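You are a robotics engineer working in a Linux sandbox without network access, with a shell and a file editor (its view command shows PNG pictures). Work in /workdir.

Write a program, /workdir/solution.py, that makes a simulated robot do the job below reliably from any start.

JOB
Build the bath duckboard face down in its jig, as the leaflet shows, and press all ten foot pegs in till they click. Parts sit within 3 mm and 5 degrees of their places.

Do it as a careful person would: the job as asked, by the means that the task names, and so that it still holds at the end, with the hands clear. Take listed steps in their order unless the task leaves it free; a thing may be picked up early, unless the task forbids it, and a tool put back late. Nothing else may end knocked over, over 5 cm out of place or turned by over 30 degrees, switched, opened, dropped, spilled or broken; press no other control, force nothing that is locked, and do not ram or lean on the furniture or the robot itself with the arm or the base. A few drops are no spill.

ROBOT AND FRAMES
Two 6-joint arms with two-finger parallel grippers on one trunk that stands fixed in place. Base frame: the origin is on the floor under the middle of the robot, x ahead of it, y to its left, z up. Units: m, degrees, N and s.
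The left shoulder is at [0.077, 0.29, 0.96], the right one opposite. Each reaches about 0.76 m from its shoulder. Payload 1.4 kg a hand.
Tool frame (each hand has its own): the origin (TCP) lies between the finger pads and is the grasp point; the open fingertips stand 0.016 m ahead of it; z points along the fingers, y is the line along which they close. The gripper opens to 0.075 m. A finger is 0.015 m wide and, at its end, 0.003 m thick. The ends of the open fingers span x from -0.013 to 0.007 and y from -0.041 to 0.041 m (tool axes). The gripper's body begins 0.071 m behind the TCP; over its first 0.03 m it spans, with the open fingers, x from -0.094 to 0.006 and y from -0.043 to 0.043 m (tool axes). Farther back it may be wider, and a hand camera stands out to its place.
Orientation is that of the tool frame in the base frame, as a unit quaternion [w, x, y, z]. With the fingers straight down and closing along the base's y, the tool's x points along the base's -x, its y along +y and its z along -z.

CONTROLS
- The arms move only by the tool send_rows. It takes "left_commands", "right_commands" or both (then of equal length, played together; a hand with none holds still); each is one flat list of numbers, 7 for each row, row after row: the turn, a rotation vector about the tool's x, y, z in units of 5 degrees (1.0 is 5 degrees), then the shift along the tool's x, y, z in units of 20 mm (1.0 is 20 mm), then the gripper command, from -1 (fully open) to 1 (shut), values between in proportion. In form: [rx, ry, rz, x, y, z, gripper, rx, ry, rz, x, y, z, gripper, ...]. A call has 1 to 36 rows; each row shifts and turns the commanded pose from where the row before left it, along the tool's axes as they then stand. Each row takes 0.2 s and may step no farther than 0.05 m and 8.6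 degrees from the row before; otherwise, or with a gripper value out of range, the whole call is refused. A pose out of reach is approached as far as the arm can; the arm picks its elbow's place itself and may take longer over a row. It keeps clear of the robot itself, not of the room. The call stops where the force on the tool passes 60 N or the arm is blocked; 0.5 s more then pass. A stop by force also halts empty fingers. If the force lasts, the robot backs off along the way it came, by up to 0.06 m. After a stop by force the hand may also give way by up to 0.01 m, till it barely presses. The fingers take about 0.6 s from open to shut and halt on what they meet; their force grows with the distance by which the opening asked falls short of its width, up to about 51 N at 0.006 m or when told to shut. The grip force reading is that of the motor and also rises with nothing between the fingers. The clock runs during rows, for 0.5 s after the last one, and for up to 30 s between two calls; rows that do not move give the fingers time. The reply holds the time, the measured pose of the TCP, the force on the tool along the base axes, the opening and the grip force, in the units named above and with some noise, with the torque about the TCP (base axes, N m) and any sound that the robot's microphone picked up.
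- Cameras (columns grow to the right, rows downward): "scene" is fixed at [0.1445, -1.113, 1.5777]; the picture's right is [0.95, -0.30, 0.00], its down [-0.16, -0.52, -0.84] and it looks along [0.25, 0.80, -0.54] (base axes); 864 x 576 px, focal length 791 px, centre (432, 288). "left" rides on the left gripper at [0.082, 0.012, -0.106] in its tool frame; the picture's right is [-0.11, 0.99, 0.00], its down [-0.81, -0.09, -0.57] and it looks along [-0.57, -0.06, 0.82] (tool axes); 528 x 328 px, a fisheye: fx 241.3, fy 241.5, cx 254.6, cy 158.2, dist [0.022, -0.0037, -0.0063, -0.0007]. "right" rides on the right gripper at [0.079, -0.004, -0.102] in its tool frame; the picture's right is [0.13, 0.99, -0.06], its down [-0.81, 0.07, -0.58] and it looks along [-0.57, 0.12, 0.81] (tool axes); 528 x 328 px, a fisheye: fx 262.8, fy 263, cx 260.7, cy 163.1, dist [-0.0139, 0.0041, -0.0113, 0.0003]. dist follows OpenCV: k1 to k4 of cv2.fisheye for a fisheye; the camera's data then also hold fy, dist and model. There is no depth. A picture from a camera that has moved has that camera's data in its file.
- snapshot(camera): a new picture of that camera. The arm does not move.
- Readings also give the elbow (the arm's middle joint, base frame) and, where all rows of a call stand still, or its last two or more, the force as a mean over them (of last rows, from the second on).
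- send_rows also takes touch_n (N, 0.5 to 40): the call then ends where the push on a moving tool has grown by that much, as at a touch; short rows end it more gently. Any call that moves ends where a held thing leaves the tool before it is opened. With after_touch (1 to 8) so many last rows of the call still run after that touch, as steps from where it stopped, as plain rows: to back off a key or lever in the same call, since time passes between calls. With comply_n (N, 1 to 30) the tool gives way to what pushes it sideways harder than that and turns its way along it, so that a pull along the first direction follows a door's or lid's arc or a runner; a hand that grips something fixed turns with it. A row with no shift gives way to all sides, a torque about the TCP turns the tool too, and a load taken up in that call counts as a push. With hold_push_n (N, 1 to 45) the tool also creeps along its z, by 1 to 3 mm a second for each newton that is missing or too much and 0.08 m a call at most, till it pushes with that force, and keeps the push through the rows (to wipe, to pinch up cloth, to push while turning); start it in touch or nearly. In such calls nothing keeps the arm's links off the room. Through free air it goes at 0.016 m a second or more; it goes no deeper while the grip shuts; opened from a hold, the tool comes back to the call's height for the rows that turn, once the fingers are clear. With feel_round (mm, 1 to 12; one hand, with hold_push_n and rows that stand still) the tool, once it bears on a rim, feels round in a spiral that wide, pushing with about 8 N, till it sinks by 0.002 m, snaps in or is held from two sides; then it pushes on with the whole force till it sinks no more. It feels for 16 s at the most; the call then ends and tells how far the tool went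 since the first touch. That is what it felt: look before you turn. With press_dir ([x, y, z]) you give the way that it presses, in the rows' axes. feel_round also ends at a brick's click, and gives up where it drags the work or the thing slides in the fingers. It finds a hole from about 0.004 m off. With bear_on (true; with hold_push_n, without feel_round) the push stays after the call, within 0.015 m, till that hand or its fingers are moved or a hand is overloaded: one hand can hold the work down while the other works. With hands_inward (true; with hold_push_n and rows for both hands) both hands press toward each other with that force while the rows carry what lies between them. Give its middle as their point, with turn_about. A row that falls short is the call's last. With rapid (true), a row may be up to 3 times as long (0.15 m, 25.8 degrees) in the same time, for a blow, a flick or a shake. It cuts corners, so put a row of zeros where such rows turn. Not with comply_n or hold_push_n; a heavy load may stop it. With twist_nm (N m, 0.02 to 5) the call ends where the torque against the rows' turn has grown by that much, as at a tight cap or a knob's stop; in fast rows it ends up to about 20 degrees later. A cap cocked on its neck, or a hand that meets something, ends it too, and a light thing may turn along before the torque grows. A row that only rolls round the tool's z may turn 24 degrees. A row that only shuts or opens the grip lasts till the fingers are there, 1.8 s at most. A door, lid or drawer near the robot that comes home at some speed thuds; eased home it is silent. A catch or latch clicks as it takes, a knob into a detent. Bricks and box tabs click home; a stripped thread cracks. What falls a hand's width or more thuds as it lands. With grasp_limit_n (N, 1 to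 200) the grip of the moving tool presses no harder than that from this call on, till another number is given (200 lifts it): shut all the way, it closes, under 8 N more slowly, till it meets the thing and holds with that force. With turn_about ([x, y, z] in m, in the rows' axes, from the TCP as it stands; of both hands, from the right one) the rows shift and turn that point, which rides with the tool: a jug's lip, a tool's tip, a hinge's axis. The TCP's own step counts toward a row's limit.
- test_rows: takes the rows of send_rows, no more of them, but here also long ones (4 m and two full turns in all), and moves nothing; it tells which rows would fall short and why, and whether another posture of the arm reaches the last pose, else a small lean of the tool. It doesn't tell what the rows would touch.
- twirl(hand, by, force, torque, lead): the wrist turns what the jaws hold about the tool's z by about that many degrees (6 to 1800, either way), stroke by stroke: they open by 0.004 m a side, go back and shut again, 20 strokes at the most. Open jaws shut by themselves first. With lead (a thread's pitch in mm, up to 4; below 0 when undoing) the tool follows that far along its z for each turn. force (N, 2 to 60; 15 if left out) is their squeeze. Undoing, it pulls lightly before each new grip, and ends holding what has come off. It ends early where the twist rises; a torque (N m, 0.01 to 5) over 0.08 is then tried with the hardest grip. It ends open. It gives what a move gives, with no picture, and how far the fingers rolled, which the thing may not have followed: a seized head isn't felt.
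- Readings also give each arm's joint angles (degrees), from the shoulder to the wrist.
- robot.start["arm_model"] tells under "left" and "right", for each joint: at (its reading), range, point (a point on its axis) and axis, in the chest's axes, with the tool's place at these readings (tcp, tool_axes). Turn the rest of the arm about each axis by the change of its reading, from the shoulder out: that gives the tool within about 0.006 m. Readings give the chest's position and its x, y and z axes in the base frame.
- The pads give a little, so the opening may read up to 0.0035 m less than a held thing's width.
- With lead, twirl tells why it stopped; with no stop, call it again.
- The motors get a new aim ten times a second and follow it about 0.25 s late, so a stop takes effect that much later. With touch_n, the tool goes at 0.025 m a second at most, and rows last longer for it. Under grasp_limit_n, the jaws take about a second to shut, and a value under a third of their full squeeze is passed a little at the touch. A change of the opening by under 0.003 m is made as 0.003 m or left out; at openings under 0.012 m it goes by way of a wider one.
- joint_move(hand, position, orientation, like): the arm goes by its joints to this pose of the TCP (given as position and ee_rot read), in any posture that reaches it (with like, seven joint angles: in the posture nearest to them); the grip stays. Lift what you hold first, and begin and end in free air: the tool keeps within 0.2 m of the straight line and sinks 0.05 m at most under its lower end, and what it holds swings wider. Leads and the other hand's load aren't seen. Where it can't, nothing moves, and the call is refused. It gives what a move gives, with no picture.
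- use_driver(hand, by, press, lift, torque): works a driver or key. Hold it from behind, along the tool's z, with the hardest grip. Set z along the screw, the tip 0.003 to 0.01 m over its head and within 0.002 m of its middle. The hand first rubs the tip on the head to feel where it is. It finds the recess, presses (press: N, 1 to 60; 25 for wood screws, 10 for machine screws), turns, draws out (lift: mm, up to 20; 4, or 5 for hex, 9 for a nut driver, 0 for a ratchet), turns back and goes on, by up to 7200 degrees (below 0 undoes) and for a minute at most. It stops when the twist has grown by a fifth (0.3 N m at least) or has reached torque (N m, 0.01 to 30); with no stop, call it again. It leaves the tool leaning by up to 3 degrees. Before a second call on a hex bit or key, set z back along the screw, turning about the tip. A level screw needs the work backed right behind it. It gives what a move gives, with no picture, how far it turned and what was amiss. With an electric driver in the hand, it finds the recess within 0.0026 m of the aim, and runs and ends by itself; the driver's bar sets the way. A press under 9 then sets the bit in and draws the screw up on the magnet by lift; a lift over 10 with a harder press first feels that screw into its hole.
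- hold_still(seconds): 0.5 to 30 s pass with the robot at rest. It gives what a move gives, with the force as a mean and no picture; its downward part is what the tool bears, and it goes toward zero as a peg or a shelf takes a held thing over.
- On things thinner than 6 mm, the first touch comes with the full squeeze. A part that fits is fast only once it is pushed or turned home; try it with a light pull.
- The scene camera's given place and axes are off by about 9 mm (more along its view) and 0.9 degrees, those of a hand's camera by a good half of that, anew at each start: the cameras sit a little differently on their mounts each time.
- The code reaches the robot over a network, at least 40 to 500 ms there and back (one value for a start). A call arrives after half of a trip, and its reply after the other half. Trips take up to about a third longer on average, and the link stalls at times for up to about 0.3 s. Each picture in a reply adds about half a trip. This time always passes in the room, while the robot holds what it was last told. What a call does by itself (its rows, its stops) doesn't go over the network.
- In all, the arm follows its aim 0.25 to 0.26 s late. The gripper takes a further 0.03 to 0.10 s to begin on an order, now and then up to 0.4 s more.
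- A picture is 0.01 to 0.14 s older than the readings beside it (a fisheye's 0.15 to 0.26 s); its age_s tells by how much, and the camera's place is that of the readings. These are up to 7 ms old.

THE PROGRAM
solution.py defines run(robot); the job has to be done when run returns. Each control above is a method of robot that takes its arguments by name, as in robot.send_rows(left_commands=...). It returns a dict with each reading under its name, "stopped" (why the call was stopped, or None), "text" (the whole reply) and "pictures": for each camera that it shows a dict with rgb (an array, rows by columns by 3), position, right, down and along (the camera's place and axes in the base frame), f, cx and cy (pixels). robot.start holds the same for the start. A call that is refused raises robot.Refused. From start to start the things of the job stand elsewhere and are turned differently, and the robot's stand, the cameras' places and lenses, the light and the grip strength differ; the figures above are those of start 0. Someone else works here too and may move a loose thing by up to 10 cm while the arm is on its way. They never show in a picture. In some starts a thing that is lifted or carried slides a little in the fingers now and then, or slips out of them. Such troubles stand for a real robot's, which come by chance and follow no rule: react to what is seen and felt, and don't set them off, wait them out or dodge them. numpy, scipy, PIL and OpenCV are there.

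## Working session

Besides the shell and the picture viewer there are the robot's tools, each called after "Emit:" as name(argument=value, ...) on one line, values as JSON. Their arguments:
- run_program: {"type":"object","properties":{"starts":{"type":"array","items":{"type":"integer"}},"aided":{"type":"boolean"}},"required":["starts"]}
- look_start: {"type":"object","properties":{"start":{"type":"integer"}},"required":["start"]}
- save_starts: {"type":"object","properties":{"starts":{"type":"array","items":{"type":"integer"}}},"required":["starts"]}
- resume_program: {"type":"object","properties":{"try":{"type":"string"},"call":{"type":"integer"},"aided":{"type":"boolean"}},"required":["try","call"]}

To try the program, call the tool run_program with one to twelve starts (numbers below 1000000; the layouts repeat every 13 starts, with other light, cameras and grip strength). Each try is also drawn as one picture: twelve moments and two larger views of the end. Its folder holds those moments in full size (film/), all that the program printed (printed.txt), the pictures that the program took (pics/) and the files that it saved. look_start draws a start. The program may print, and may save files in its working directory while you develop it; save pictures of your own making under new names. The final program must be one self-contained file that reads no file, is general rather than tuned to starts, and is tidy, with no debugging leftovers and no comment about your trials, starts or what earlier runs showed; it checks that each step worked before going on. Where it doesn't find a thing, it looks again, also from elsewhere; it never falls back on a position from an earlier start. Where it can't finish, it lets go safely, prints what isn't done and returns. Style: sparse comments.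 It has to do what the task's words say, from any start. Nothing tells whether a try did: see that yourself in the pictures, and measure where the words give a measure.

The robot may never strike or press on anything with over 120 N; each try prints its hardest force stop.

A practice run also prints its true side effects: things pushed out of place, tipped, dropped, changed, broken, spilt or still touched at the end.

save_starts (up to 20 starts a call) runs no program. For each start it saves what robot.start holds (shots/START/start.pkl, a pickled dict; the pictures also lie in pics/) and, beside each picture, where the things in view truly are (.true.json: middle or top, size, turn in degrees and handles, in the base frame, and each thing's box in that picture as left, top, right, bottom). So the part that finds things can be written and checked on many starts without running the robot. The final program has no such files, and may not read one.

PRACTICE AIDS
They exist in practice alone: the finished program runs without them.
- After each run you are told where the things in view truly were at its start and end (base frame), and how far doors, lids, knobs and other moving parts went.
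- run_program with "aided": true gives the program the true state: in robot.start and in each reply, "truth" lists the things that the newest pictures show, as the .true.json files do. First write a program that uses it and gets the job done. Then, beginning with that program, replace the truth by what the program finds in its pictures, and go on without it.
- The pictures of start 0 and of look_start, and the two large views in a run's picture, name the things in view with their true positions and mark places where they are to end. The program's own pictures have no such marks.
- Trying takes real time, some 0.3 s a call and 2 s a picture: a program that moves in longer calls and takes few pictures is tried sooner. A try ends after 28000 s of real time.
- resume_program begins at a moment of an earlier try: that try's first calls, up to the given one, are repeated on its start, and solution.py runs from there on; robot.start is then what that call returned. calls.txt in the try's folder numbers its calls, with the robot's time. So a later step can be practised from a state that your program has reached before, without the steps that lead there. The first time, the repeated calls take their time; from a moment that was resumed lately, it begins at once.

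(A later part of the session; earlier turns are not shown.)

```bash
cd /workdir && cat src/pegs.py
```

```text
Hop = collections.namedtuple("Hop", "peg arm grasp opening goal")
ANGLES, HOLDS = 72, 74
TILTS = np.arange(-35, 61, 5) * DEG
LEANS = np.arange(-24, 25, 8) * DEG
Pinch = collections.namedtuple("Pinch", "along low opening lengthwise drawback")
PINCHES = [Pinch(0.0, 0.0, 0.032, False, 0.0),  # round the head
           Pinch(0.011, 0.001, 0.046, True, 2.0),  # from head to tip
           Pinch(0.015, 0.003, 0.020, False, 1.5),  # round the shank
           Pinch(0.0, 0.012, 0.026, True, 2.0)]  # by the head's faces, above the shank
PINCHED, PIVOTED = [1, 2.2, 0.1, 2, 0.5, 2], [2, 10, 0.1, 3, 0.5, 5]
GRIP_DEPTH = 0.002  # how far the fingertips reach past the middle of a head that is to be pressed


def level_frame(T):
    """A level frame at a peg's head that turns with a lying peg."""
    return pose(about(2, 0 if stance(T) else np.arctan2(-T[1, 2], -T[0, 2])), apply(T, HEAD))


def settled(T):
    """A peg's fitted pose, laid level if its tip seems a little raised: that slope shows poorly from above."""
    return level_frame(T) @ lying(np.zeros(3), 0, 1) if -0.26 < T[2, 2] < 0 else T


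def peg_grasps(T, scale, cramped):
    """Sets of tool poses round a peg, each with its opening, its costs and the holds that result.

    A hold is the peg's angle in the fingers in steps of 5 degrees; in the last two they close along it.
    """
    frame, tip, way = level_frame(T), -T[:3, 2], stance(T)
    cramped = cramped and not way
    for along, low, opening, lengthwise, drawback in PINCHES[:1 if way else 4 if cramped else 2]:
        yaw, tilt, lean, aside = choices(np.arange(0, 360, 10 if way else 15 if cramped else 90) * DEG,
                                         TILTS[TILTS >= 0] if way > 0 else TILTS, [0] if way else LEANS,
                                         [0, -0.004, 0.004] if cramped else [0])
        R = frame[:3, :3] @ tool_axes(yaw, tilt, lean)
        local = tip @ R
        skew = np.abs(np.arcsin(np.minimum(np.abs(local[:, 1]), 1)) / DEG - 90 * lengthwise)
        angle = np.arctan2(local[:, 0], local[:, 2]) / DEG
        ahead = (np.abs(angle) < 63) & (not lengthwise)
        fit_to_press = ahead & (along == 0)
        keep = skew < np.where(fit_to_press, 10, 40)
        back = np.where(fit_to_press & (way == 0), GRIP_DEPTH - (local @ (fingertips(0) - PADS).T).max(1), along)
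        middle = frame[:3, 3] + np.outer(back, tip) + np.outer(aside, frame[:3, 1])
        poses = tips_at(R, middle, frame[2, 3] + (-GRIP_DEPTH if way else low - scale * HEAD_R), opening)
        costs = (drawback * np.where(ahead, 8, 1) + (lean / (12 * DEG)) ** 2 + (skew / 20) ** 2 + 50 * np.abs(aside)
                 + 0.3 * (tilt / (30 * DEG) - 0.6) ** 2 + (np.maximum(tilt / DEG - (50 if way else 40), 0) / 6) ** 2)
        holds = np.where(lengthwise, ANGLES + (local[:, 1] > 0), np.round(angle / 5).astype(int) % ANGLES)
        yield poses[keep], opening, costs[keep], holds[keep]


class Pegger(Builder):
    """Brings the pegs to their holes and presses them home."""

    def __init__(self, robot):
        super().__init__(robot)
        self.home, self.clicked, self.presses = {}, 0, collections.Counter()
        self.sweep = None
        self.beyond = {True: 0.0, False: 0.0}  # how much farther out than seen the holes were, for a flat hand or not

    @property
    def tip(self):
        return -PEG_L * self.scale * UP

    def sockets(self):
        return [(bar, hole * self.scale) for bar in self.all_of("batten") if self.in_jig(bar) for hole in BATTEN_HOLES]

    def mouth(self, index):
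        bar, hole = self.sockets()[index]
        return apply(bar.T, hole)

    def open_sockets(self):
        return [k for k in range(len(self.sockets())) if k not in self.home]

    def socket_of(self, peg):
        """The number of the hole in which a peg stands, or None."""
        for k in self.open_sockets():
            sunk = self.mouth(k)[2] - apply(peg.T, self.tip)[2]
            if stance(peg.T) > 0 and norm((peg.place - self.mouth(k))[:2]) < 0.007 and sunk > 0.007:
                return k
        return None

    def loose_pegs(self):
        return [peg for peg in self.all_of("peg") if peg not in self.home.values()]

    def note_pegs(self, view, focus=np.inf):
        """Adds the pegs that a view shows; those near its focus count as seen well."""
        if not any(self.refit(view, block, [0.2, 0.2, 1.5, 3, 3, 0.5]) or len(trace(view, block.shape, block.T)[0]) < 40
                   for block in self.all_of("block")):
            self.note_block(view)
        shape, things = PegShape(self.scale), self.all_of("jig", "block", "slat", "batten")
        guesses = [*usual_pegs(view, self.scale, self.level, things, map(self.mouth, self.open_sockets())),
                   *(leaning_pegs(view, self.scale, self.level, things) if self.sweep else ())]
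        for found in find_pegs(view, shape, guesses, things, self.all_of("peg")):
            peg = Thing("peg", shape, settled(found.T))
            peg.doubt = 1.5 * inv(found.information)
            at_block = stance(peg.T) > 0 and found.count >= 24 and not self.in_jig(peg)
            peg.sure = at_block or norm((peg.place - focus)[:2]) < 0.04
            note("found peg", "ULD"[1 - stance(peg.T)], apply(peg.T, HEAD) * 1000, -peg.T[:3, 2], found.support, found.count)
            self.things.append(peg)

    def inspect(self, point, distance=0.17):
        """Looks closely at a spot and notes anew what lies there."""
        point = np.minimum(point, [1, 1, self.level + 0.03])
        self.forget([peg for peg in self.loose_pegs() if norm((peg.place - point)[:2]) < 0.03])
        self.note_pegs(self.look_at(self.nearest(point), point, distance), point)

    def views_of(self, kind):
        for x, y in ((0.04, 0), (0, -0.08), (0.11, 0), (0, 0.08), (-0.08, 0)):
            for point in [apply(thing.T, [x, y, 0]) for thing in self.all_of(kind)]:
                with contextlib.suppress(Failure):
                    yield self.look_at(self.nearest(point), point, 0.25 if kind == "block" else 0.2)

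    def survey_pegs(self):
        """Makes sure of the pegs that are known; while none of them is promising, looks ever farther afield."""
        while True:
            if doubtful := [peg for peg in self.loose_pegs() if not peg.sure]:
                self.inspect(apply(doubtful[0].T, 2 * HEAD))
                continue
            if any(self.snags_at(peg.T) < 2 for peg in self.loose_pegs()):
                return
            self.sweep = self.sweep or itertools.chain(self.views_of("block"), self.overviews(), self.views_of("jig"),
                                                       self.views(), self.views_of("block"), self.views())
            if not (view := next(self.sweep, None)):
                return
            self.note_pegs(view)

    def peg_lay_bys(self):
        """Poses for a lying peg on the free table between the arms."""
        spots = np.c_[(*choices([0.29, 0.26, 0.33], [-0.08, 0.08, 0.0], [self.level - MAT + HEAD_R * self.scale]),)]
        fixed = [thing for thing in self.things if thing.kind != "peg"]
        room = np.minimum(*(np.minimum(clearance(shift(spots), np.zeros((1, 4)), things, 0) - enough, 0)
                            for things, enough in ((fixed, 0.069), (self.things, 0.04))))
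        roomiest = spots[np.argsort(-room, kind="stable")[:2]]
        return [lying(spot, yaw * DEG, self.scale) for spot in roomiest for yaw in range(0, 360, 15)]

    def posture(self, arm, poses):
        q = arm.motors(poses)
        return strain(arm, poses) + 0.1 * q[..., 4] ** 2 + 0.05 * q[..., 5] ** 2

    def grip_costs(self, arm, T, real):
        """For each hold, the cost of the best hand round a peg at this pose, and that hand's pose and opening."""
        table, best = np.full(HOLDS, np.inf), {}
        floor = min(apply(T, HEAD)[2] - HEAD_R, self.level) - 0.004
        skip = [] if real else self.loose_pegs()
        for poses, opening, costs, holds in peg_grasps(T, self.scale, real):
            if opening > 0.04 and self.in_jig(Thing("peg", None, T)):
                continue  # a peg is as long as a slat is wide, so this grip could not be told from one on a slat
            costs = costs + self.posture(arm, poses) + real * self.reluctance(T, holds)
            able = np.flatnonzero(np.isfinite(costs))
            costs[able] += crowding(self.gap(poses[able], opening, skip, floor) + 0.0015, 0.0055) * 2
            if real:
                costs[able] += crowding(clearance(poses[able], hand_balls(0.008), self.home.values(), 0) - 0.003)
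            for k in able:
                if costs[k] < table[holds[k]]:
                    table[holds[k]], best[holds[k]] = costs[k], (inv(level_frame(T)) @ poses[k], opening)
        return table, best

    def next_hop(self):
        """Shares the pegs out among the holes; returns the first carry of the cheapest route."""
        pegs, lay_bys, empty = self.loose_pegs(), self.peg_lay_bys(), self.open_sockets()
        stations = [peg.T for peg in pegs] + lay_bys + [shift(self.mouth(k) + HEAD_H * self.scale * UP) for k in empty]
        first, last = len(pegs), len(pegs) + len(lay_bys)
        grips = [[self.grip_costs(arm, T, k < first) for k, T in enumerate(stations)] for arm in self.arms]
        takes = np.array([[table for table, _ in row] for row in grips])

        def hop(source, costs, goal):
            side, hold = np.unravel_index(costs.argmin(), costs.shape)
            return Hop(pegs[source], self.arms[side], *grips[side][source][1][hold], goal)

        for source, peg in enumerate(pegs):
            if self.socket_of(peg) is not None and np.isfinite(takes[:, source].min()):
                return hop(source, takes[:, source], self.socket_of(peg))
        puts = takes.copy()
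        slanted = [np.roll(takes[:, first:last, :ANGLES], k, 2) + 0.2 * k * k for k in range(-4, 5)]
        puts[:, first:last, :ANGLES] = np.min(slanted, 0)
        puts[:, :first] = takes[:, last:] = np.inf
        puts[:, last:] += [[30 * self.presses[k]] for k in empty]
        carries = takes[:, :, None] + puts[:, None] + 4
        carries[:, [k for k, peg in enumerate(pegs) if self.in_jig(peg)], last:] = np.inf
        hops = carries.min((0, 3))
        routes = csgraph.shortest_path(hops)
        totals = np.minimum(routes[:first, last:], 1000)
        # The arms press least hard at the far holes, so these come first, while the parts can still give.
        far = [100 * max(norm((self.mouth(k) - BASES[self.nearest(self.mouth(k)).side])[:2]), 0.55) for k in empty]
        source, socket = min(zip(*linear_sum_assignment(totals)), key=lambda pair: (totals - far)[pair])
        note("routes", [totals[pair] for pair in zip(*linear_sum_assignment(totals))])
        if totals[source, socket] == 1000:
            self.forget(pegs)
            raise Failure("no peg is within reach")
        target = (hops[source] + routes[:, last + socket]).argmin()
        return hop(source, carries[:, source, target], (lay_bys + empty)[target - first])

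    def see_peg(self, view, peg):
        """Makes sure of a peg's place, unless something stands in the way."""
        shown, whole = (len(trace(view, peg.shape, peg.T, screens)[0]) for screens in (self.screens(peg), ()))
        if self.socket_of(peg) is not None:
            self.see_standing(view, peg, self.socket_of(peg))
        elif stance(peg.T) or shown > 0.7 * whole > 18:
            doubt = peg.doubt + covariance([2, 2, 0, 1.5, 1.5, 1.5])
            if not self.refit(view, peg, doubt, 0.55) and self.snags_at(peg.T) < 2:
                raise Failure("the peg is not where it was")
            peg.T = settled(peg.T)

    def see_standing(self, view, peg, index):
        """Finds how far a peg sticks out of its hole."""
        self.refit(view, self.sockets()[index][0], [0.2, 0.1, 0.2, 0.5, 0.5, 0.3])
        peg.T = shift(self.mouth(index) + (HEAD_H + 0.005) * UP)
        if not self.refit(view, peg, [2, 2, 0.1, 0.7, 0.7, 5], 0.55):
            raise Failure("the peg is not in its hole")

    def take_peg(self, arm, peg, grasp, opening):
        def over(height):
            return shift(height * UP) @ level_frame(peg.T) @ grasp

        arm.opening = opening
        self.travel(arm, over(0.03))
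        self.see_peg(self.look(arm), peg)
        upright, aboard = stance(peg.T) > 0, self.in_jig(peg)
        arm.settle(over(0.014 if upright else 0.02))
        for height in [0, 0.003, 0.006] if upright or aboard else [-0.004]:
            arm.slide(over(height))
            note("at grasp", six(inv(over(0)) @ arm.T) * U6, "dz", (arm.T - over(0))[2, 3] * 1000)
            if norm((arm.T - over(0))[:3, 3]) > 0.012:
                raise Failure("the hand did not get to the peg")
            arm.grip(0)
            note("closed", arm.width * 1000)
            on_wood = aboard and arm.width > 0.0185
            if not on_wood:
                break
            arm.grip(opening)
        if on_wood or arm.width < 0.002:
            raise Failure("the fingers did not close on the peg")
        local = inv(arm.T) @ peg.T
        lengthwise = arm.width > 0.022 or 0.0058 < arm.width < 0.011
        axis = unit(local[:3, 2] * ([0, 1, 0] if lengthwise else [1, 0, 1]) + [1e-6, 0, 0])
        across = unit(np.cross([0, 1, 0], axis))
        R = np.c_[across, np.cross(axis, across), axis]
        pivot = self.tip / 2 if arm.width > 0.022 else HEAD
        arm.held, arm.hold = peg, pose(R, apply(local, pivot) * [1, 0, 1] - R @ pivot)
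        note("hold", apply(arm.hold, HEAD) * 1000, np.arctan2(-arm.hold[0, 2], -arm.hold[2, 2]) / DEG)

    def board_moved(self, arm):
        bar = min(self.all_of("batten"), key=lambda bar: norm(bar.place - arm.T[:3, 3]))
        found = search(self.look(arm), bar.shape, bar.T, [0.3, 0.3, 0.3, 1.5, 1.5, 1], self.screens(bar), 300)
        note("board", found.support, found.count, found.step * U6)
        return 0 < found.support < min(0.65, found.count / 20)

    def draw_out(self, arm):
        """Lifts the held peg clear, unless the board comes up with it; a dither frees one that binds in the block."""
        start = arm.T
        for height in (0.013, 0.026) if self.in_jig(arm.held) else ():
            arm.lift(height - (arm.T - start)[2, 3])
            if self.board_moved(arm):
                arm.held = None
                arm.glide(start, push=3)
                raise Failure("the peg is fast in the board")
        arm.lift(0.036 - (arm.T - start)[2, 3])
        for height in (0.036, 0.045, 0.06, 0.0):
            note("drawn", (arm.T - start)[:3, 3] * 1000)
            if (arm.T - start)[2, 3] > 0.029:
                return
            arm.glide(shift(height * UP) @ start)
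        arm.held = None
        raise Failure("the peg sticks fast")

    def put_axes(self, arm, T, pivot, leans, floor):
        """The best tool axes that bring the held peg to a pose, leant about a point of it if need be."""
        roll, lean = choices(np.arange(0, 360, 5) * DEG, np.array(leans) * DEG)
        poses = T @ shift(pivot) @ pose(about(2, roll) @ about(1, lean), np.zeros(3)) @ shift(-pivot) @ inv(arm.hold)
        costs = self.posture(arm, poses) + (lean / (6 * DEG)) ** 2 + (poses[:, 2, 1] / 0.25) ** 2
        opening = arm.width + 0.008
        best, cost = cheapest(costs, lambda some: crowding(self.gap(poses[some], opening, [arm.held], floor), 0.004))
        if best is None:
            raise Failure("the peg cannot be put there as it is held")
        note("put", cost, "tilt", -np.arcsin(poses[best, 2, 0]) / DEG, "lean", lean[best] / DEG, "q", arm.motors(poses[best]) / DEG)
        return poses[best]

    def lay_peg(self, arm, T):
        peg, floor = arm.held, self.level - MAT
        tool = self.put_axes(arm, T, HEAD, range(-90, 91, 5), floor - 0.008)
        lowest = min(apply(tool @ arm.hold, self.tip)[2], apply(tool, hand_balls(arm.width)[:, :3])[:, 2].min(), floor)
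        tool = shift((floor - lowest) * UP) @ tool
        self.travel(arm, shift(0.02 * UP) @ tool)
        arm.slide(shift(-0.002 * UP) @ tool)
        peg.T, arm.held = arm.T @ arm.hold, None
        note("laid", (arm.T - tool)[:3, 3] * 1000, apply(peg.T, HEAD) * 1000, -peg.T[:3, 2])
        arm.grip(arm.width + 0.004)
        arm.grip(max(arm.width + 0.006, PAST_HEAD))
        arm.lift(0.03)
        self.inspect(apply(peg.T, 2 * HEAD))

    def insert(self, arm, index):
        """Sets the held peg's shank into a hole, trying where the hole most likely is after each miss."""
        bar = self.sockets()[index][0]

        def plan():
            home = shift(self.mouth(index) + (HEAD_H + 0.002) * UP)
            R = self.put_axes(arm, home, self.tip, range(-6, 7, 2), self.level)[:3, :3]
            return R, about(2, arm.motors(pose(R, self.mouth(index)))[0])

        def over(offset, height):
            return pose(R, self.mouth(index) + axes @ [*offset, height] - R @ apply(arm.hold, self.tip))

        def miss():
            return (apply(arm.T @ arm.hold, self.tip) - self.mouth(index)) @ axes

        for _ in self.till_jig_shows():
            R, axes = plan()
            self.travel(arm, over((0, 0), 0.03))
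            self.refit(self.see_held(arm, PINCHED), bar, [0.2, 0.1, 0.2, 0.5, 0.5, 0.3])
        note("hold", apply(arm.hold, HEAD) * 1000, np.arctan2(-arm.hold[0, 2], -arm.hold[2, 2]) / DEG)
        R, axes = plan()
        spots, flat = np.mgrid[-18:19, -8:9].transpose(1, 2, 0) * 0.0005, R[2, 2] > -0.7
        chance = 1 / (1 + (((spots - [self.beyond[flat], 0]) / [0.003, 0.0013]) ** 2).sum(2)) ** 2
        drift = np.array([0.001, 0.0])
        for attempt in range(18):
            aim = spots.reshape(-1, 2)[ndimage.gaussian_filter(chance, 2).argmax()]
            arm.settle(over(aim - drift, 0.007))
            if attempt % 4 == 0:
                view = self.see_held(arm, [0.5, 1.5, 0.1, 0.5, 0.3, 0.5], PIVOTED if attempt else PINCHED)
                self.refit(view, bar, [0.1, 0.1, 0.1, 0.5, 0.5, 0.3])
                note("hold", apply(arm.hold, HEAD) * 1000, np.arctan2(-arm.hold[0, 2], -arm.hold[2, 2]) / DEG)
            above = miss()
            arm.slide(over(aim - drift, -0.008))
            landed = miss()
            note("try", aim * 1000, drift * 1000, "above", above * 1000, "landed", landed * 1000)
            if landed[2] < -0.0015:
                arm.bear(over(landed[:2], -0.006), [3, 5, 7, 7, 7], 1.2)
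                note("deeper", miss() * 1000)
                if miss()[2] < -0.007:
                    self.beyond[flat] += 0.5 * (np.clip(landed[0], -0.003, 0.004) - self.beyond[flat])
                    return
            # A tip that misses skids outward, so the hole is nowhere along its track.
            track = np.linspace([min(landed[0], aim[0]), landed[1]], landed[:2], 6)
            chance *= 1 - 0.75 * np.exp(-(norm(spots[:, :, None] - track, axis=3).min(2) / 0.0013) ** 4)
            drift += 0.45 * np.clip(landed[:2] - aim, -0.003, [0.0012, 0.003])
            arm.lift(0.007)
        raise Failure("the peg did not go into its hole")

    def press(self, arm, index, standing):
        """Presses the held peg ever harder till it clicks, twisting it to and fro so that it does not bind."""
        peg, arm.held, before = arm.held, None, arm.clicks
        top = (arm.T @ arm.hold)[:3, 3]
        twist = about(2, 12 * DEG * np.sin(np.arange(1, 13) * np.pi / 6))
        poses = pose(twist, [*top[:2], self.mouth(index)[2] + HEAD_H + 0.002]) @ shift(-top) @ arm.T
        self.presses[index] += 1
        astray = False

        def offset():
            return ((arm.T @ arm.hold)[:3, 3] - self.mouth(index) - HEAD_H * UP) @ about(2, arm.q[0])

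        with contextlib.suppress(Failure):
            for force in (15, 19, 22, 24, 24, 27, 27, 31):
                arm.bear(poses, np.full(len(poses), force), 1.0)
                note("push", force, offset() * 1000, arm.reply[arm.side + "_force"] @ about(2, arm.q[0]), true("peg", top), arm.clicks - before)
                # The arm bends inward and down under load, so the peg's height shows well only once it is eased.
                if arm.clicks > before or force == 31 or offset() @ [-0.6, 0, 1] > 0.008:
                    arm.bear(poses[-1], force * np.array([1, 1, 0.55, 0.3, 0.1, 0.03]))
                    astray = offset()[2] > 0.0105 and not standing
                    if arm.clicks > before or astray:
                        break
        peg.T = arm.T @ arm.hold
        note("eased", (peg.place - self.mouth(index) - HEAD_H * UP) * 1000)
        if arm.clicks == before:
            seen = self.refit(self.look(arm), peg, PIVOTED, 0.7)
            if astray or (seen and self.socket_of(peg) is None):
                arm.held, arm.hold = peg, inv(arm.T) @ peg.T
                raise Failure("the peg is not in its hole")
        peg.T = shift(self.mouth(index) + (HEAD_H + 0.005) * UP)
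        arm.grip(0.03)
        arm.lift(0.025)

    def release_peg(self, arm, peg):
        """Lays down a peg that is still held, or else just draws the hand back."""
        peg.sure = False
        if arm.held:
            peg.T = arm.T @ arm.hold
        if arm.held and arm.width > 0.002:
            with contextlib.suppress(Failure):
                self.draw_out(arm)
                spot = max(self.peg_lay_bys(), key=lambda T: T[0, 2] - norm(T[:3, 3] - BASES[arm.side]))
                return self.lay_peg(arm, spot)
        with contextlib.suppress(Failure):
            self.let_go(arm, 0.012)

    def move_peg(self, peg, arm, grasp, opening, goal):
        note("HOP", "ULD"[1 - stance(peg.T)], peg.place * 1000, arm.side, "tilt", -np.arcsin(grasp[2, 0]) / DEG, "lean", np.arcsin(grasp[2, 1]) / DEG, "open", opening * 1000, goal if isinstance(goal, int) else "lay-by")
        source, before, standing = peg.place, arm.clicks, self.socket_of(peg) is not None
        try:
            self.take_peg(arm, peg, grasp, opening)
            if not standing:
                self.draw_out(arm)
                if not isinstance(goal, int):
                    return self.lay_peg(arm, goal)
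                if not 0.011 < arm.width < 0.02:
                    raise Failure("the peg is not held by its head")
                self.insert(arm, goal)
            self.press(arm, goal, standing)
        except Failure as trouble:
            note("FAILED", trouble, arm.width * 1000)
            self.snags.append(source)
            self.release_peg(arm, peg)
        if isinstance(goal, int) and (arm.clicks > before or self.presses[goal] > 4):
            self.home[goal], peg.T, self.sweep = peg, shift(self.mouth(goal) + HEAD_H * self.scale * UP), None
            self.clicked += arm.clicks > before
            checkpoint(self, f"peg{len(self.home)}")

    def press_all(self):
        for view in self.views_of("block"):
            self.note_pegs(view)
            if len(self.all_of("peg")) >= len(self.sockets()):
                break
        for _ in range(60):
            if not self.open_sockets():
                return
            self.restore_jig()
            with contextlib.suppress(Failure):
                self.survey_pegs()
                if not self.loose_pegs():
                    return
                self.move_peg(*self.next_hop())
```

```bash
cd /workdir && cat ed.py && cat src/arm.py src/main.py && cat final.py
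```

```text
def sub(f,a,b):
    f='/workdir/src/'+f+'.py'; s=open(f).read()
    if s.count(a)!=1: return print('!! SUB',f,s.count(a),a[:70])
    open(f,'w').write(s.replace(a,b))
def between(f,a,b,new):
    f='/workdir/src/'+f+'.py'; s=open(f).read()
    if s.count(a)!=1 or (b and b not in s[s.index(a)+len(a):]): open('/tmp/failed_edit.txt','w').write(new); return print('!! BETWEEN (text in /tmp/failed_edit.txt)',f,s.count(a),a[:70])
    i=s.index(a); j=s.index(b,i+len(a)) if b else len(s); open(f,'w').write(s[:i]+new+s[j:])


OPEN, PAST_HEAD = 0.075, 0.024  # the widest opening, and one in which a peg cannot hang by its head
STIFFNESS = np.array([80, 80, 80, 10, 10, 10])
DITHER = np.array([0.52, 0.85, -0.72, 0.6, -0.55, 0.4]) * DEG
FRICTION = np.array([0.25, 1.0, 0.45, 0.35, 0.5, 0.3]) * DEG
FADE = np.linspace(2.5, 0.9, 10)
LONGEST_LEAD, WIDEST_LEAD = 0.22, 37 * DEG  # a call that ends farther from its command counts as blocked
PADS = np.array([0.001, 0, 0.011])


class Failure(Exception):
    """A step did not work out."""


class Arm:
    """Moves one arm by true poses. A fading dither frees its joints from their friction."""

    def __init__(self, robot, side, belief):
        self.robot, self.side, self.belief = robot, side, belief
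        self.q, self.bias, self.way = np.zeros(6), np.zeros(6), np.zeros(6)
        self.read(robot.start)
        self.aim = forward(side, self.q)
        self.opening, self.goal = OPEN, self.q
        self.held, self.hold, self.adrift, self.clicks = None, None, False, 0

    @property
    def T(self):
        return self.belief.hand(self.side, self.q, self.way)

    def motors(self, T):
        return self.belief.motors(self.side, T)

    def read(self, reply):
        angles = np.delete(reply[self.side + "_joint angles"], 2) - [0, 0, 0, 0, 90, 0]
        q = angles * DEG * ([-1, 1, 1, 1, 1, -1] if self.side == "left" else [1, 1, 1, 1, -1, 1])
        T, turn = forward(self.side, q), Rotation.from_quat(np.roll(reply[self.side + "_ee_rot"], -1))
        error = np.r_[reply[self.side + "_position"] - T[:3, 3], rotvec(turn.as_matrix() @ T[:3, :3].T), np.zeros(6)]
        weight = np.repeat([8, 1, 1.3], [3, 3, 6])
        q += np.linalg.lstsq(np.r_[jacobian(self.side, q), np.eye(6)] * weight[:, None], error * weight, rcond=None)[0]
        self.belief.moved(self.side, np.abs(q - self.q).max())
        self.q, self.width, self.reply = q, reply[self.side + "_grip_width"], reply

    def send(self, commands, **options):
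        """Plays joint commands as rows."""
        rows = []
        for q in commands:
            goal = forward(self.side, np.clip(q, LOWEST - 2 * DEG, HIGHEST + 2 * DEG))
            step = six(inv(self.aim) @ goal)
            for left in range(int(max(norm(step[:3]) / (8.4 * DEG), norm(step[3:]) / 0.048)) + 1, 0, -1):
                step = six(inv(self.aim) @ goal) / left
                self.aim = self.aim @ nudge(step)
                rows.append([*step[:3] / (5 * DEG), *step[3:] / 0.02, 1 - 2 * self.opening / OPEN])
        for first in range(0, len(rows), 36):
            options[self.side + "_commands"] = np.ravel(rows[first:first + 36]).tolist()
            self.read(self.robot.send_rows(**options))
            self.clicks += any(sound in self.reply["text"].partition("heard")[2] for sound in ("snap", "click"))
            if self.reply["stopped"]:
                note("STOP", self.reply["stopped"])
                self.aim, self.goal, self.adrift = forward(self.side, self.q), self.q, True
                raise Failure(self.reply["stopped"])
            if "out of reach" in self.reply["text"]:
                self.adrift = True
                self.resync()
                raise Failure("a pose was out of reach")

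    def resync(self):
        """Makes the commanded pose, which drifts over many rows and is in doubt after a stop, a known one again."""
        if self.adrift:
            self.aim, self.goal, self.bias, self.adrift = forward(self.side, self.q), self.q, np.zeros(6), False
        orientation = np.roll(Rotation.from_matrix(self.aim[:3, :3]).as_quat(), 1).tolist()
        with contextlib.suppress(self.robot.Refused):
            self.read(self.robot.joint_move(hand=self.side, position=self.aim[:3, 3].tolist(), orientation=orientation,
                                            like=list(map(float, self.reply[self.side + "_joint angles"]))))
            note("  synced", (self.q - self.goal) / DEG, self.bias / DEG)

    def follow(self, path, shake=0.0, fade=True, load=0.0):
        """Runs along motor angles, with a dither on the way and one that fades at the end."""
        sizes = np.r_[np.full(len(path), shake), FADE if fade else [], 0]
        path = np.r_[path, [path[-1]] * (len(sizes) - len(path))]
        self.goal = path[-1]
        self.send(path - self.bias + load + np.outer(sizes * (-1) ** np.arange(len(sizes))[::-1], DITHER))
        self.way = np.tanh((self.goal + load - self.q) / (0.3 * DEG)) * (not fade)

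    def line(self, poses, pace):
        start, path = self.belief.hand(self.side, self.goal), []
        for T in poses:
            step = six(inv(start) @ T)
            count = int(max(norm(step[3:]), 0.15 * norm(step[:3])) / pace) + 1
            path += [start @ nudge(step * k / count) for k in range(1, count + 1)]
            start = T
        return self.motors(np.array(path))

    def glide(self, *poses, pace=0.004, fade=True, push=0.0):
        """Goes through poses in straight lines, bearing down by push newtons."""
        self.follow(self.line(poses, pace), 1.9, fade, -push * jacobian(self.side, self.q)[2] / STIFFNESS)

    def slide(self, T, pace=0.003):
        """Goes straight without a dither, the commands ahead by the joints' friction."""
        path = self.line([T], pace)
        self.way, self.goal = np.tanh((path[-1] - self.goal) / (0.15 * DEG)), path[-1]
        self.send(path - self.bias + FRICTION * self.way)

    def learn(self, gain):
        """In free air, takes note of how far the joints hang off their commands."""
        self.bias = np.clip(self.bias + gain * np.clip(self.q - self.goal, -DEG, DEG), -2 * DEG, 2 * DEG)

    def settle(self, T):
        self.glide(T, pace=0.006)
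        self.learn(0.3)

    def rise(self, height, pace=0.006):
        self.goal = self.q
        self.glide(self.T, shift(height * UP) @ self.T, pace=pace, fade=False)

    def lift(self, height):
        self.goal = self.q
        self.slide(shift(height * UP) @ self.T, 0.005)

    def bear(self, poses, forces, shake=0.0):
        """Presses down by each force for one row, at one pose or at one for each."""
        path = self.motors(poses) + np.zeros((len(forces), 1))
        J = np.array([jacobian(self.side, q, PADS)[:3] for q in path])
        leads = -np.c_[forces] * J[:, 2] / STIFFNESS
        sizes = np.maximum(norm(J @ leads[..., None], axis=1) / LONGEST_LEAD,
                           leads[:, 1:4].sum(1, keepdims=True) / WIDEST_LEAD)
        dither = np.outer(shake * (-1) ** np.arange(len(forces)), DITHER)
        self.goal = path[-1]
        hard, eased = path + leads / np.maximum(sizes / 1.45, 1), path + leads / np.maximum(sizes, 1)
        self.send(np.r_[hard + dither, eased[-1:]] - self.bias)

    def grip(self, opening):
        self.opening = opening
        self.send([inverse(self.side, self.aim)] * (2 if opening else 5), grasp_limit_n=200)


def run(robot):
    job = Pegger(robot)
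    try:
        job.seek_jig()
        for arm in job.arms:
            job.calibrate(arm)
        job.lay_all("slat")
        job.lay_all("batten")
        job.press_all()
    except Exception as trouble:
        note(traceback.format_exc())
        print("Stopped:", trouble)
    for arm in job.arms:
        with contextlib.suppress(Failure, robot.Refused):
            if arm.held:
                job.recover(arm)
            job.park(arm)
    missing = {kind: job.seated(kind).count(None) if job.jig else "all" for kind in ("slat", "batten")}
    missing["peg"] = 2 * len(BATTEN_HOLES) - job.clicked
    undone = [f"{count} {kind}(s)" for kind, count in missing.items() if count]
    print("Not in place: " + ", ".join(undone) if undone else "The duckboard is built, and all ten pegs have clicked.")
# final.py [out]: clean build without notes; reports unused names and long lines
import ast,re,sys,collections
parts='kin cam shapes fit find belief arm plan world job pegs main'.split()
text=''.join(open(f'src/{p}.py').read() for p in parts)
text=''.join(l for l in text.splitlines(True) if not re.match(r'\s*(note|keep|checkpoint)\(',l) and l.strip()!='above = miss()')
text=text.replace('except Failure as trouble:','except Failure:')
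tree=ast.parse(text); lines=text.split('\n')
for f in ast.walk(tree):
    if isinstance(f,ast.FunctionDef):
        names=[n for n in ast.walk(f) if isinstance(n,ast.Name)]
        used={n.id for n in names if isinstance(n.ctx,ast.Load)}
        for n in names:
            if n.id not in used and n.id!='_':
                if n.id=='cost': lines[n.lineno-1]=lines[n.lineno-1].replace('best, cost =','best, _ ='); lines[n.lineno]=re.sub(r'^   ( +lambda)',r'\1',lines[n.lineno])
                else: print('unused local',f.name,n.id)
        for a in f.args.args:
            if a.arg not in used and a.arg!='self': print('unused arg',f.name,a.arg)
text='\n'.join(lines); tree=ast.parse(text)
loads=collections.Counter([n.id for n in ast.walk(tree) if isinstance(n,ast.Name) and isinstance(n.ctx,ast.Load)]+[n.attr for n in ast.walk(tree) if isinstance(n,ast.Attribute) and isinstance(n.ctx,ast.Load)])
defs=[n.name for n in ast.walk(tree) if isinstance(n,(ast.FunctionDef,ast.ClassDef))]+[n.id for s in tree.body if isinstance(s,ast.Assign) for t in s.targets for n in ast.walk(t) if isinstance(n,ast.Name)]+[n.attr for n in ast.walk(tree) if isinstance(n,ast.Attribute) and isinstance(n.ctx,ast.Store)]+[a.asname or a.name for s in tree.body if isinstance(s,(ast.Import,ast.ImportFrom)) for a in s.names]
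print('unused',{d for d in defs if not loads[d]}-{'run','__init__'})
import builtins
stored={n.id for n in ast.walk(tree) if isinstance(n,ast.Name) and not isinstance(n.ctx,ast.Load)}|{n.arg for n in ast.walk(tree) if isinstance(n,ast.arg)}|set(defs)|{n.name for n in ast.walk(tree) if isinstance(n,ast.ExceptHandler)}
print('undefined',{n.id for n in ast.walk(tree) if isinstance(n,ast.Name)}-stored-set(dir(builtins)))
print(len(lines),'lines; over 120:',sum(len(l)>120 for l in lines),'over 130:',sum(len(l)>130 for l in lines))
open(sys.argv[1] if len(sys.argv)>1 else 'solution.py','w').write(text)
```

```bash
cd /workdir && cat src/job.py
```

```text
Carry = collections.namedtuple("Carry", "cost grasp rest arm bar")
GRIPPED, SLIPPED = [1.5, 3, 1.5, 2, 2, 2], [4, 10, 2, 6, 1, 4]
LEAD = np.array([0.03, 0.03, 0.03, 0.005, 0.005, 0.005])


def bar_grasps(flip, tilt, along):
    return tips_at(tool_axes(flip, tilt), np.outer(along, [1, 0, 0]), -0.011, 0)


def on_edge(bar, roll):
    """A bar's poses, in its own frame, when it is rolled up on one long edge."""
    _, half, height = bar.shape.boxes[0, 3:] * [1, 1, 2]
    rise = half * np.abs(np.sin(roll)) + height * (np.cos(roll) - 1)
    return pose(about(0, roll), np.stack([0 * roll, -0.7 * height * np.sin(roll), rise], -1))


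def flank(bar):
    """The frame of the face that a quarter turn toward the right way up brings to the top."""
    _, half, depth = bar.shape.boxes[0, 3:]
    return pose(about(0, -np.pi / 2), [0, half, -depth])


class Builder(Bench):
    """Lays the slats and battens."""

    def __init__(self, robot):
        super().__init__(robot)
        self.snags = []

    def seats(self, kind):
        s = self.scale
        if kind == "slat":
            return [self.jig.T @ shift(s * np.array([0, k * PITCH, SLAT[2]])) for k in range(-2, 3)]
        top = SLAT[2] + BATTEN[2] - NOTCH
        return [self.jig.T @ pose(about(2, np.pi / 2), s * np.array([k * SPAN, 0, top])) for k in (-1, 1)]

    def seated(self, kind):
        """The bar that lies in each seat, or None."""
        def sits(bar, seat):
            T = inv(seat) @ bar.T
            height = T[2, 3] + 0.1 * abs(T[2, 0])
            return not bar.face and norm(T[:2, 3]) < 0.003 and height < 0.0026 and abs(T[1, 0]) < 0.03
        return [next((bar for bar in self.all_of(kind) if sits(bar, seat)), None) for seat in self.seats(kind)]

    def loose(self, kind):
        return [bar for bar in self.all_of(kind) if bar not in self.seated(kind)]

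    def add_bar(self, bar):
        sunk = self.in_jig(bar) and bar.place[2] < self.seats(bar.kind)[0][2, 3] - 0.012
        known = any(same_bar(bar.T, other.T) for other in self.all_of("slat", "batten"))
        if self.lacking(bar.kind) and bar.place[0] < 0.72 and not sunk and not known:
            note("found", bar.kind, bar.place * 1000, yaw_of(bar.T) / DEG, bar.face, bar.support)
            self.things.append(bar)

    def note_bars(self, view):
        heights = self.level + np.array([0.013] if view.dist is None else [0.013, 0.035])
        for kind, found in find_bars(view, self.scale, heights):
            bar = Thing(kind, bar_shape(self.scale, kind), found.T)
            if view.dist is None and self.in_jig(bar):
                bar.T[:3, 3] = view.on_level(bar.place, self.seats(kind)[0][2, 3] + 0.006)
            self.add_bar(bar)

    def note_block(self, view):
        found = find_block(view.without(self.lumps_of("jig", "slat")), self.level, self.scale)
        note("block", found.support, found.count, found.T[:3, 3] * 1000, yaw_of(found.T) / DEG)
        if found.support > 0.68 and found.count > 32:
            top = view.on_level(found.T[:3, 3], self.level + BLOCK[2] * self.scale)
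            T = pose(about(2, wrap(yaw_of(found.T), np.pi)), top)
            self.forget(self.all_of("block"))
            self.things.append(Thing("block", drilled_shape(self.scale, BLOCK, []), T))

    def lacking(self, kind):
        return len(self.all_of(kind)) < len(self.seats(kind))

    def plain_bar(self, view, kind, least, tried=()):
        """A missing bar that shows no holes in this view and lies where none of the tried ones does, or None."""
        if self.lacking(kind):
            known = self.lumps_of(kind, "batten", "block") + [lump for bar in tried for lump in bar.lumps()]
            found, face = find_plain_bar(view, kind, self.scale, self.level + 0.02, known)
            note("plain", kind, face, found.support, found.T[:3, 3] * 1000, yaw_of(found.T) / DEG)
            if found.support > least and 0.2 < found.T[0, 3] < 0.72:
                return Thing(kind, bar_shape(self.scale, kind, face), found.T, face, found.support)
        return None

    def inspect_bar(self, bar):
        """Looks down on what seems to be a bar; notes those with holes, and returns one without or None."""
        with contextlib.suppress(Failure):
            view = self.look_at(self.nearest(bar.place), bar.place, 0.27, wrap(yaw_of(bar.T) + np.pi / 2, np.pi))
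            self.note_bars(view)
            return self.plain_bar(view, bar.kind, 0.72)

    def look_over(self, bars, spread):
        """Makes sure from above how some bars lie, and forgets those that are not there."""
        for _ in range(3):
            if not bars:
                return
            middle = np.mean([bar.place for bar in bars], 0)
            view = self.look_at(min(self.arms, key=lambda arm: norm(arm.T[:3, 3] - middle)), middle, 0.22)
            shown = [bar for bar in bars if len(trace(view, bar.shape, bar.T)[0]) > 35]
            for bar in shown:
                if not self.refit(view, bar, spread, 0.5):
                    self.forget([bar])
                self.see_face(view, bar)
            bars = [bar for bar in bars if bar not in shown]

    def survey(self, kind):
        """Finds the loose bars anew. A doubtful one without holes counts only if too few others turn up anywhere."""
        self.forget(self.loose("slat") + self.loose("batten"))
        hints, suspects = [], []
        for number, view in enumerate(self.views()):
            self.note_bars(view)
            if not self.all_of("block"):
                self.note_block(view)
            if hint := self.plain_bar(view, kind, 0.55, hints):
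                hints.append(hint)
                suspects += filter(None, [self.inspect_bar(hint)])
                if suspects and suspects[-1].support > 0.95 + 0.02 * self.snags_at(suspects[-1].T):
                    self.add_bar(suspects.pop())
            if not self.lacking(kind) and (self.all_of("block") or number > 8):
                break
        for bar in sorted(suspects, key=lambda bar: 0.05 * self.snags_at(bar.T) - bar.support):
            urgent = not self.loose(kind) or norm(bar.place - self.jig.place) < 0.09
            if urgent and np.isfinite(self.best_carry(bar, bar.T, bar.T, [0]).cost):
                self.add_bar(bar)
        if self.lacking(kind) and not self.loose(kind):
            raise Failure(f"no {kind} was found")
        with contextlib.suppress(Failure):
            self.look_over([bar for bar in self.loose(kind) if self.in_jig(bar)], [3, 1, 1.5, 5, 5, 6])

    def snags_at(self, T):
        return sum(norm(T[:3, 3] - spot) < 0.03 for spot in self.snags)

    def reluctance(self, T, keys):
        """Costs that grow with each failure at a place, and differ by key so that something else is tried."""
        snags = self.snags_at(T)
        return snags * (snags + 0.75 + 0.75 * np.sin(1000 * snags * keys))

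    def plan_carry(self, arm, bar, start, seat, rolls, lean):
        """The best way from a pose to a seat, with the tool in the bar's frame and the bar in the seat's."""
        width, floor = 2 * bar.shape.boxes[0, 4], self.level - MAT - 0.002
        flip, tilt, along, end, roll = choices([0, np.pi], np.arange(-25, 46, 5) * DEG, np.arange(-0.08, 0.081, 0.01),
                                               [0, np.pi], np.array(rolls) * DEG)
        holds, rests = bar_grasps(flip, tilt, along), spin(end) @ on_edge(bar, roll)
        grasps = shift(-0.006 * abs(lean) * UP) @ on_edge(bar, lean) @ holds
        takes, puts = start @ grasps, seat @ rests @ holds
        costs = (strain(arm, takes) + strain(arm, puts) + (np.abs(along) / 0.04 - 1.25 * bool(bar.face)) ** 2
                 + (tilt / (30 * DEG)) ** 2 + (np.maximum(tilt / DEG - 35, 0) / 8) ** 2 + np.abs(roll) / (4 * DEG)
                 + abs(lean) / DEG + self.reluctance(start, flip + 50 * along))
        best, cost = cheapest(costs, lambda some: crowding(self.gap(takes[some], width + 0.006, [bar], floor))
                              + crowding(self.gap(puts[some], width + 0.003, [bar], floor)))
        return Carry(cost, grasps[best or 0], rests[best or 0], arm, bar)

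    def best_carry(self, bar, start, seat, rolls=range(-24, 25, 4)):
        """The better arm's carry; the hand leans sideways only to a bar that it cannot reach otherwise."""
        for leans in ([0], [-8, 8], [-16, 16]):
            carries = [self.plan_carry(arm, bar, start, seat, rolls, lean * DEG) for arm in self.arms for lean in leans]
            best = min(carries, key=lambda carry: carry.cost)
            if np.isfinite(best.cost):
                break
        return best

    def lay_bys(self, bar):
        """Poses for a bar on the free table between the arms."""
        spots = [pose(about(2, yaw * DEG), [x, y, self.level - MAT])
                 for x, y, yaw in itertools.product((0.33, 0.28), (0.0, 0.1, -0.1), (90, 70, 110))]
        balls = np.c_[np.linspace(-0.12, 0.12, 13), np.zeros((13, 2)), np.full(13, 0.035)]
        others = [thing for thing in self.things if thing is not bar]
        return [shift(2 * bar.shape.boxes[0, 5] * UP) @ T for T in spots if clearance(T, balls, others, 0) > 0]

    def approach(self, arm, bar, grasp):
        """Stops above a bar and makes sure of its place, and of which face is up."""
        width = 2 * bar.shape.boxes[0, 4]
        arm.opening = max(np.arange(0.018, 0.005, -0.002) + width,
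                          key=lambda opening: min(self.gap(bar.T @ grasp, opening, [bar], 0), (opening - width) / 2))
        self.travel(arm, shift(0.033 * UP) @ bar.T @ grasp)
        least = 0.6 if self.snags_at(bar.T) > 1 else 0.76
        for _ in range(3):
            view = self.look(arm)
            if not (self.refit(view, bar, [3, 1.5, 2, 5, 5, 4], 0.8)
                    or self.refit(view, bar, [8, 3, 3, 8, 8, 6], least, 3000)):
                raise Failure("it is not where it was")
            if norm((bar.T @ grasp - arm.T)[:2, 3]) < 0.004 and norm(six(inv(arm.T) @ bar.T @ grasp)[:3]) < 3 * DEG:
                break
            arm.settle(shift(0.025 * UP) @ bar.T @ grasp)
        self.see_face(view, bar)

    def see_face(self, view, bar):
        if bar.face != 1:
            bar.face = 2 * int(upside_down(view, bar.kind, bar.T, self.scale))
            bar.shape = bar_shape(self.scale, bar.kind, bar.face)

    def take_bar(self, arm, bar, grasp):
        arm.glide(bar.T @ shift(0.016 * UP) @ grasp, bar.T @ grasp)
        note("at grasp", six(inv(bar.T @ grasp) @ arm.T) * U6, "open", arm.opening * 1000)
        arm.grip(0)
        note("closed", arm.width * 1000, 2000 * bar.shape.boxes[0, 4])
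        if not -0.006 < arm.width - 2 * bar.shape.boxes[0, 4] < 0.003:
            raise Failure("the fingers did not close on it")
        arm.held, arm.hold = bar, inv(arm.T) @ bar.T @ on_edge(bar, np.arctan(grasp[2, 1] / grasp[1, 1]))

    def plan_handover(self, giver, taker, gripped):
        """Where one hand is to hold a bar out, and the other's grasp on it."""
        back, balls = shift(-0.06 * UP), hand_balls(0.05)
        along = gripped[0, 3] - np.copysign([0.09, 0.11], gripped[0, 3])
        grasps = bar_grasps(*choices([0, np.pi], np.arange(-15, 31, 15) * DEG, along))
        apart = np.array([(norm(apply(grasp, balls[:, :3])[:, None] - apply(gripped, balls[:, :3]), axis=2)
                           - balls[:, 3] - balls[:, 3:]).min() for grasp in grasps])
        k, yaw, roll, x, y = choices(np.flatnonzero(apart > 0.02), np.arange(0, 360, 15) * DEG,
                                     np.arange(-90, 91, 15) * DEG, [0.36, 0.42], [-0.08, 0, 0.08])
        shows = pose(about(2, yaw) @ about(0, roll), np.c_[x, y, 0 * x + self.level + 0.15])
        hands = [(arm, shows @ grasp @ step) for arm, grasp in ((giver, gripped), (taker, grasps[k]))
                 for step in (np.eye(4), back)]
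        costs = sum(strain(arm, poses, 0) + 0.15 * (arm.motors(poses)[:, 4:] ** 2).sum(1) for arm, poses in hands)
        costs += (4 * grasps[:, 2, 0] ** 2 + (grasps[:, 0, 3] / 0.07) ** 2 + crowding(apart, 0.07))[k]
        best, _ = cheapest(costs, lambda some: sum(crowding(self.gap(poses[some], OPEN) - 0.02, 0.02)
                                                   for _, poses in hands))
        if best is None:
            raise Failure("it cannot be passed to the other hand")
        note("handover", k[best], apart * 1000, np.array([yaw[best], roll[best]]) / DEG, x[best], y[best], *[arm.motors(poses[best]) / DEG for arm, poses in hands[::2]])
        return shows[best] @ gripped, grasps[k[best]]

    def turn_over(self, giver, bar):
        """Gives a bar that lay on a wrong face a quarter turn, by passing it to the other hand."""
        taker = self.other(giver)
        self.see_held(giver, GRIPPED, SLIPPED)
        offer, grasp = self.plan_handover(giver, taker, inv(giver.hold @ flank(bar)))
        self.travel(giver, offer)
        face = bar.face - 1
        turned = Thing(bar.kind, bar_shape(self.scale, bar.kind, face), giver.T @ giver.hold @ flank(bar), face)
        self.things[self.things.index(bar)], taker.opening = turned, 0.055
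        try:
            self.travel(taker, turned.T @ shift(0.05 * UP) @ grasp)
            self.refit(self.look(taker), turned, [3, 3, 3, 4, 4, 4], 0.5)
            self.take_bar(taker, turned, grasp)
        finally:
            spare = giver if taker.held else taker
            spare.held = None
            spare.grip(0.05)
            spare.glide(spare.T @ shift(-0.06 * UP), pace=0.01, fade=False)
        self.lay_aside(taker)

    def lay_aside(self, arm):
        spots = [T @ spin(end) for T in self.lay_bys(arm.held) for end in (0, np.pi)]
        if not spots:
            raise Failure("there is no room to lay it down")
        self.set_down(arm, min(spots, key=lambda T: strain(arm, T @ inv(arm.hold))))

    def set_down(self, arm, T):
        self.travel(arm, shift(0.035 * UP) @ T @ inv(arm.hold))
        arm.glide(shift(-0.002 * UP) @ T @ inv(arm.hold))
        arm.held.T, arm.held = T, None
        arm.grip(arm.width + 0.008)
        arm.glide(arm.T @ shift(-0.025 * UP), fade=False)
        self.let_go(arm, 0)

    def seat_bar(self, arm, bar, index, rest):
        def goal(height):
            return shift(height * UP) @ self.seats(bar.kind)[index] @ rest

        def miss():
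            self.belief.loosen_jig(0.0003)
            self.see_held(arm, [0.3, 1, 0.3, 1, 0.5, 1], SLIPPED)
            note("miss", six(inv(goal(0)) @ bar.T) * U6)
            return six(inv(goal(0)) @ bar.T)

        def line_up():
            for _ in range(3):
                arm.settle(goal(0.011) @ inv(arm.hold))
                if 0.1 * abs(miss()[2]) + norm((bar.T - goal(0))[:2, 3]) < 0.002:
                    return

        def sinks_in():
            # A command far below a bar that is held up would shove it outward, so the command keeps near it.
            lead, height = np.zeros(6), -0.002
            for push in (0, 1.5, 1.5, 1.5, 2.5):
                arm.glide(goal(height - 0.003) @ nudge(lead) @ inv(arm.hold), pace=0.002, push=push)
                error, height = miss(), (bar.T - goal(0))[2, 3]
                if height + max(0.1 * abs(error[1]), 0.0012) < 0.0035:
                    return True
                lead = np.clip(0.6 * lead - error * [0, 0.7, 1.3, 1.3, 1.3, 0], -LEAD, LEAD)
            return False

        for _ in self.till_jig_shows():
            self.travel(arm, goal(0.03) @ inv(arm.hold))
            self.see_held(arm, GRIPPED, SLIPPED)
        for _ in range(3):
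            line_up()
            if sinks_in():
                break
        if bar.kind == "slat" and abs(rest[2, 1]) > 0.1:
            # Drawn against the stop at its lower edge, a slat that stands aslant drops in whole.
            arm.glide(goal(0) @ shift([0, -0.018 * rest[2, 1], 0]) @ inv(arm.hold), pace=0.002, push=1.5)
        self.let_go(arm)
        view, left = self.look(arm), bar.T
        bar.T = self.seats(bar.kind)[index] @ spin(yaw_of(rest))
        if not self.refit(view, bar, [1.5, 1, 1, 2, 2, 2], 0.68):
            bar.T = left
            raise Failure("it does not lie in its seat")
        note("LEFT", six(inv(self.seats(bar.kind)[index]) @ bar.T @ pose(about(2, yaw_of(rest)), np.zeros(3))) * U6)

    def recover(self, arm):
        """Puts down what the hand still holds, if need be right where it is, and draws the hand back."""
        if arm.held and arm.width > 0.003:
            with contextlib.suppress(Failure):
                arm.rise(0.03)
                return self.lay_aside(arm)
        with contextlib.suppress(Failure):
            if arm.held and arm.width > 0.003:
                corners = np.concatenate(Thing("load", arm.held.shape, arm.T @ arm.hold).lumps())
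                arm.rise(min(self.level - corners[:, 2].min(), 0))
        with contextlib.suppress(Failure):
            self.let_go(arm, 0.012)

    def next_carry(self, kind):
        """The carry to do next, and its seat's number or else the pose of a lay-by."""
        seats, bars = self.seats(kind), self.loose(kind)
        empty = [k for k, bar in enumerate(self.seated(kind)) if not bar]
        index = max(empty, key=lambda k: seats[k][0, 3])
        astray = [bar for bar in bars if self.in_jig(bar)]
        if astray:
            bars = [max(astray, key=lambda bar: bar.place[2])]
            index = min(empty, key=lambda k: norm(seats[k][:3, 3] - bars[0].place))
        options = [(self.best_carry(bar, bar.T, bar.T, [0]), 0, index) for bar in bars if bar.face]
        options += [(self.best_carry(bar, bar.T, seats[index]), 0, index) for bar in bars if not bar.face]
        if min(carry.cost for carry, _, _ in options) > 4:
            options += [(self.best_carry(bar, bar.T, T, [0]), 3 + self.best_carry(bar, T, seats[index]).cost, T)
                        for bar in bars for T in self.lay_bys(bar)[:3]]
        carry, onward, goal = min(options, key=lambda option: option[0].cost + option[1])
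        note("plan", kind, index, carry.arm.side, carry.cost, onward, "tilt", -np.arcsin(carry.grasp[2, 0]) / DEG, "along", carry.grasp[0, 3], "roll", np.arccos(carry.rest[2, 2]) / DEG, "face", carry.bar.face)
        if not np.isfinite(carry.cost + onward):
            raise Failure(f"no {kind} is within reach")
        return carry, goal

    def move_bar(self, carry, goal):
        _, grasp, rest, arm, bar = carry
        source, face = bar.place, bar.face
        try:
            self.approach(arm, bar, grasp)
            if bar.face != face or bar in self.seated(bar.kind):
                return
            self.take_bar(arm, bar, grasp)
            arm.rise(0.035)
            if bar.face:
                self.turn_over(arm, bar)
            elif isinstance(goal, int):
                self.seat_bar(arm, bar, goal, rest)
            else:
                self.set_down(arm, goal @ rest)
        except Failure as trouble:
            note("FAILED", trouble, arm.width * 1000)
            self.snags.append(source)
            self.recover(self.other(arm) if self.other(arm).held else arm)
            raise

    def plan_slide(self, goal, width):
        """The arm that best slides the jig to a pose, and its grasp across a pair of the jig's posts."""
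        x, y, yaw, tilt, low = choices([-SPAN, SPAN], [-POSTS[1], POSTS[1]], [-np.pi / 2, np.pi / 2],
                                       np.arange(-20, 41, 10) * DEG, [0.007, 0.015])
        grasps = tips_at(tool_axes(yaw, tilt), self.scale * np.c_[x, y, 0 * x], low, 0)
        costs = np.array([strain(arm, self.jig.T @ grasps) + strain(arm, goal @ grasps) for arm in self.arms])
        costs += (tilt / (30 * DEG)) ** 2 + 300 * low + crowding(self.gap(self.jig.T @ grasps, width + 0.008))
        side, best = np.unravel_index(costs.argmin(), costs.shape)
        note("slide", costs.min(), side, x[best], y[best], tilt[best] / DEG, low[best] * 1000, six(self.berth) * U6)
        if not np.isfinite(costs.min()):
            raise Failure("the jig is out of reach")
        return self.arms[side], grasps[best]

    def slide_jig(self, goal):
        width = (2 * POSTS[0] + POST[0]) * self.scale
        arm, grasp = self.plan_slide(goal, width)
        arm.opening, target = width + 0.016, goal @ grasp
        self.travel(arm, shift(0.04 * UP) @ self.jig.T @ grasp)
        self.look(arm)
        try:
            arm.glide(shift(0.02 * UP) @ self.jig.T @ grasp, self.jig.T @ grasp)
            arm.grip(0)
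            note("closed", arm.width * 1000, width * 1000)
            if abs(arm.width - width) < 0.006:
                arm.glide(target)
                note("slid", six(inv(target) @ arm.T) * U6)
                arm.glide(shift((target - arm.T)[:3, 3] * [1, 1, 0]) @ target)
                note("slid", six(inv(target) @ arm.T) * U6)
                arm.glide(arm.T, fade=False)
        finally:
            self.jig_lost = True
            self.let_go(arm, 0.016)

    def restore_jig(self):
        """Makes sure of the jig's place, and slides it back if it has been moved away."""
        self.seek_jig()
        for _ in range(2):
            if 0.025 < norm(self.berth[:2, 3]) < 0.14:
                with contextlib.suppress(Failure):
                    self.slide_jig(self.jig.T @ shift(-self.berth[2, 3] * UP) @ self.berth)
                self.seek_jig()
                note("berth", six(self.berth) * U6)
        self.berth = np.eye(4)

    def all_seated(self, kind):
        self.look_over(self.seated(kind), [0.3, 0.2, 0.5, 1.5, 1.5, 0.3])
        return all(self.seated(kind))

    def lay_all(self, kind):
        for _ in range(20 + 4 * len(self.seats(kind))):
            self.restore_jig()
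            if not all(self.seated(kind)) and not self.loose(kind):
                self.survey(kind)
                continue
            try:
                if not all(self.seated(kind)):
                    self.move_bar(*self.next_carry(kind))
                elif self.all_seated(kind):
                    checkpoint(self, kind)
                    return
            except Failure:
                self.forget(self.loose(kind))
        raise Failure(f"not every {kind} is seated")
```

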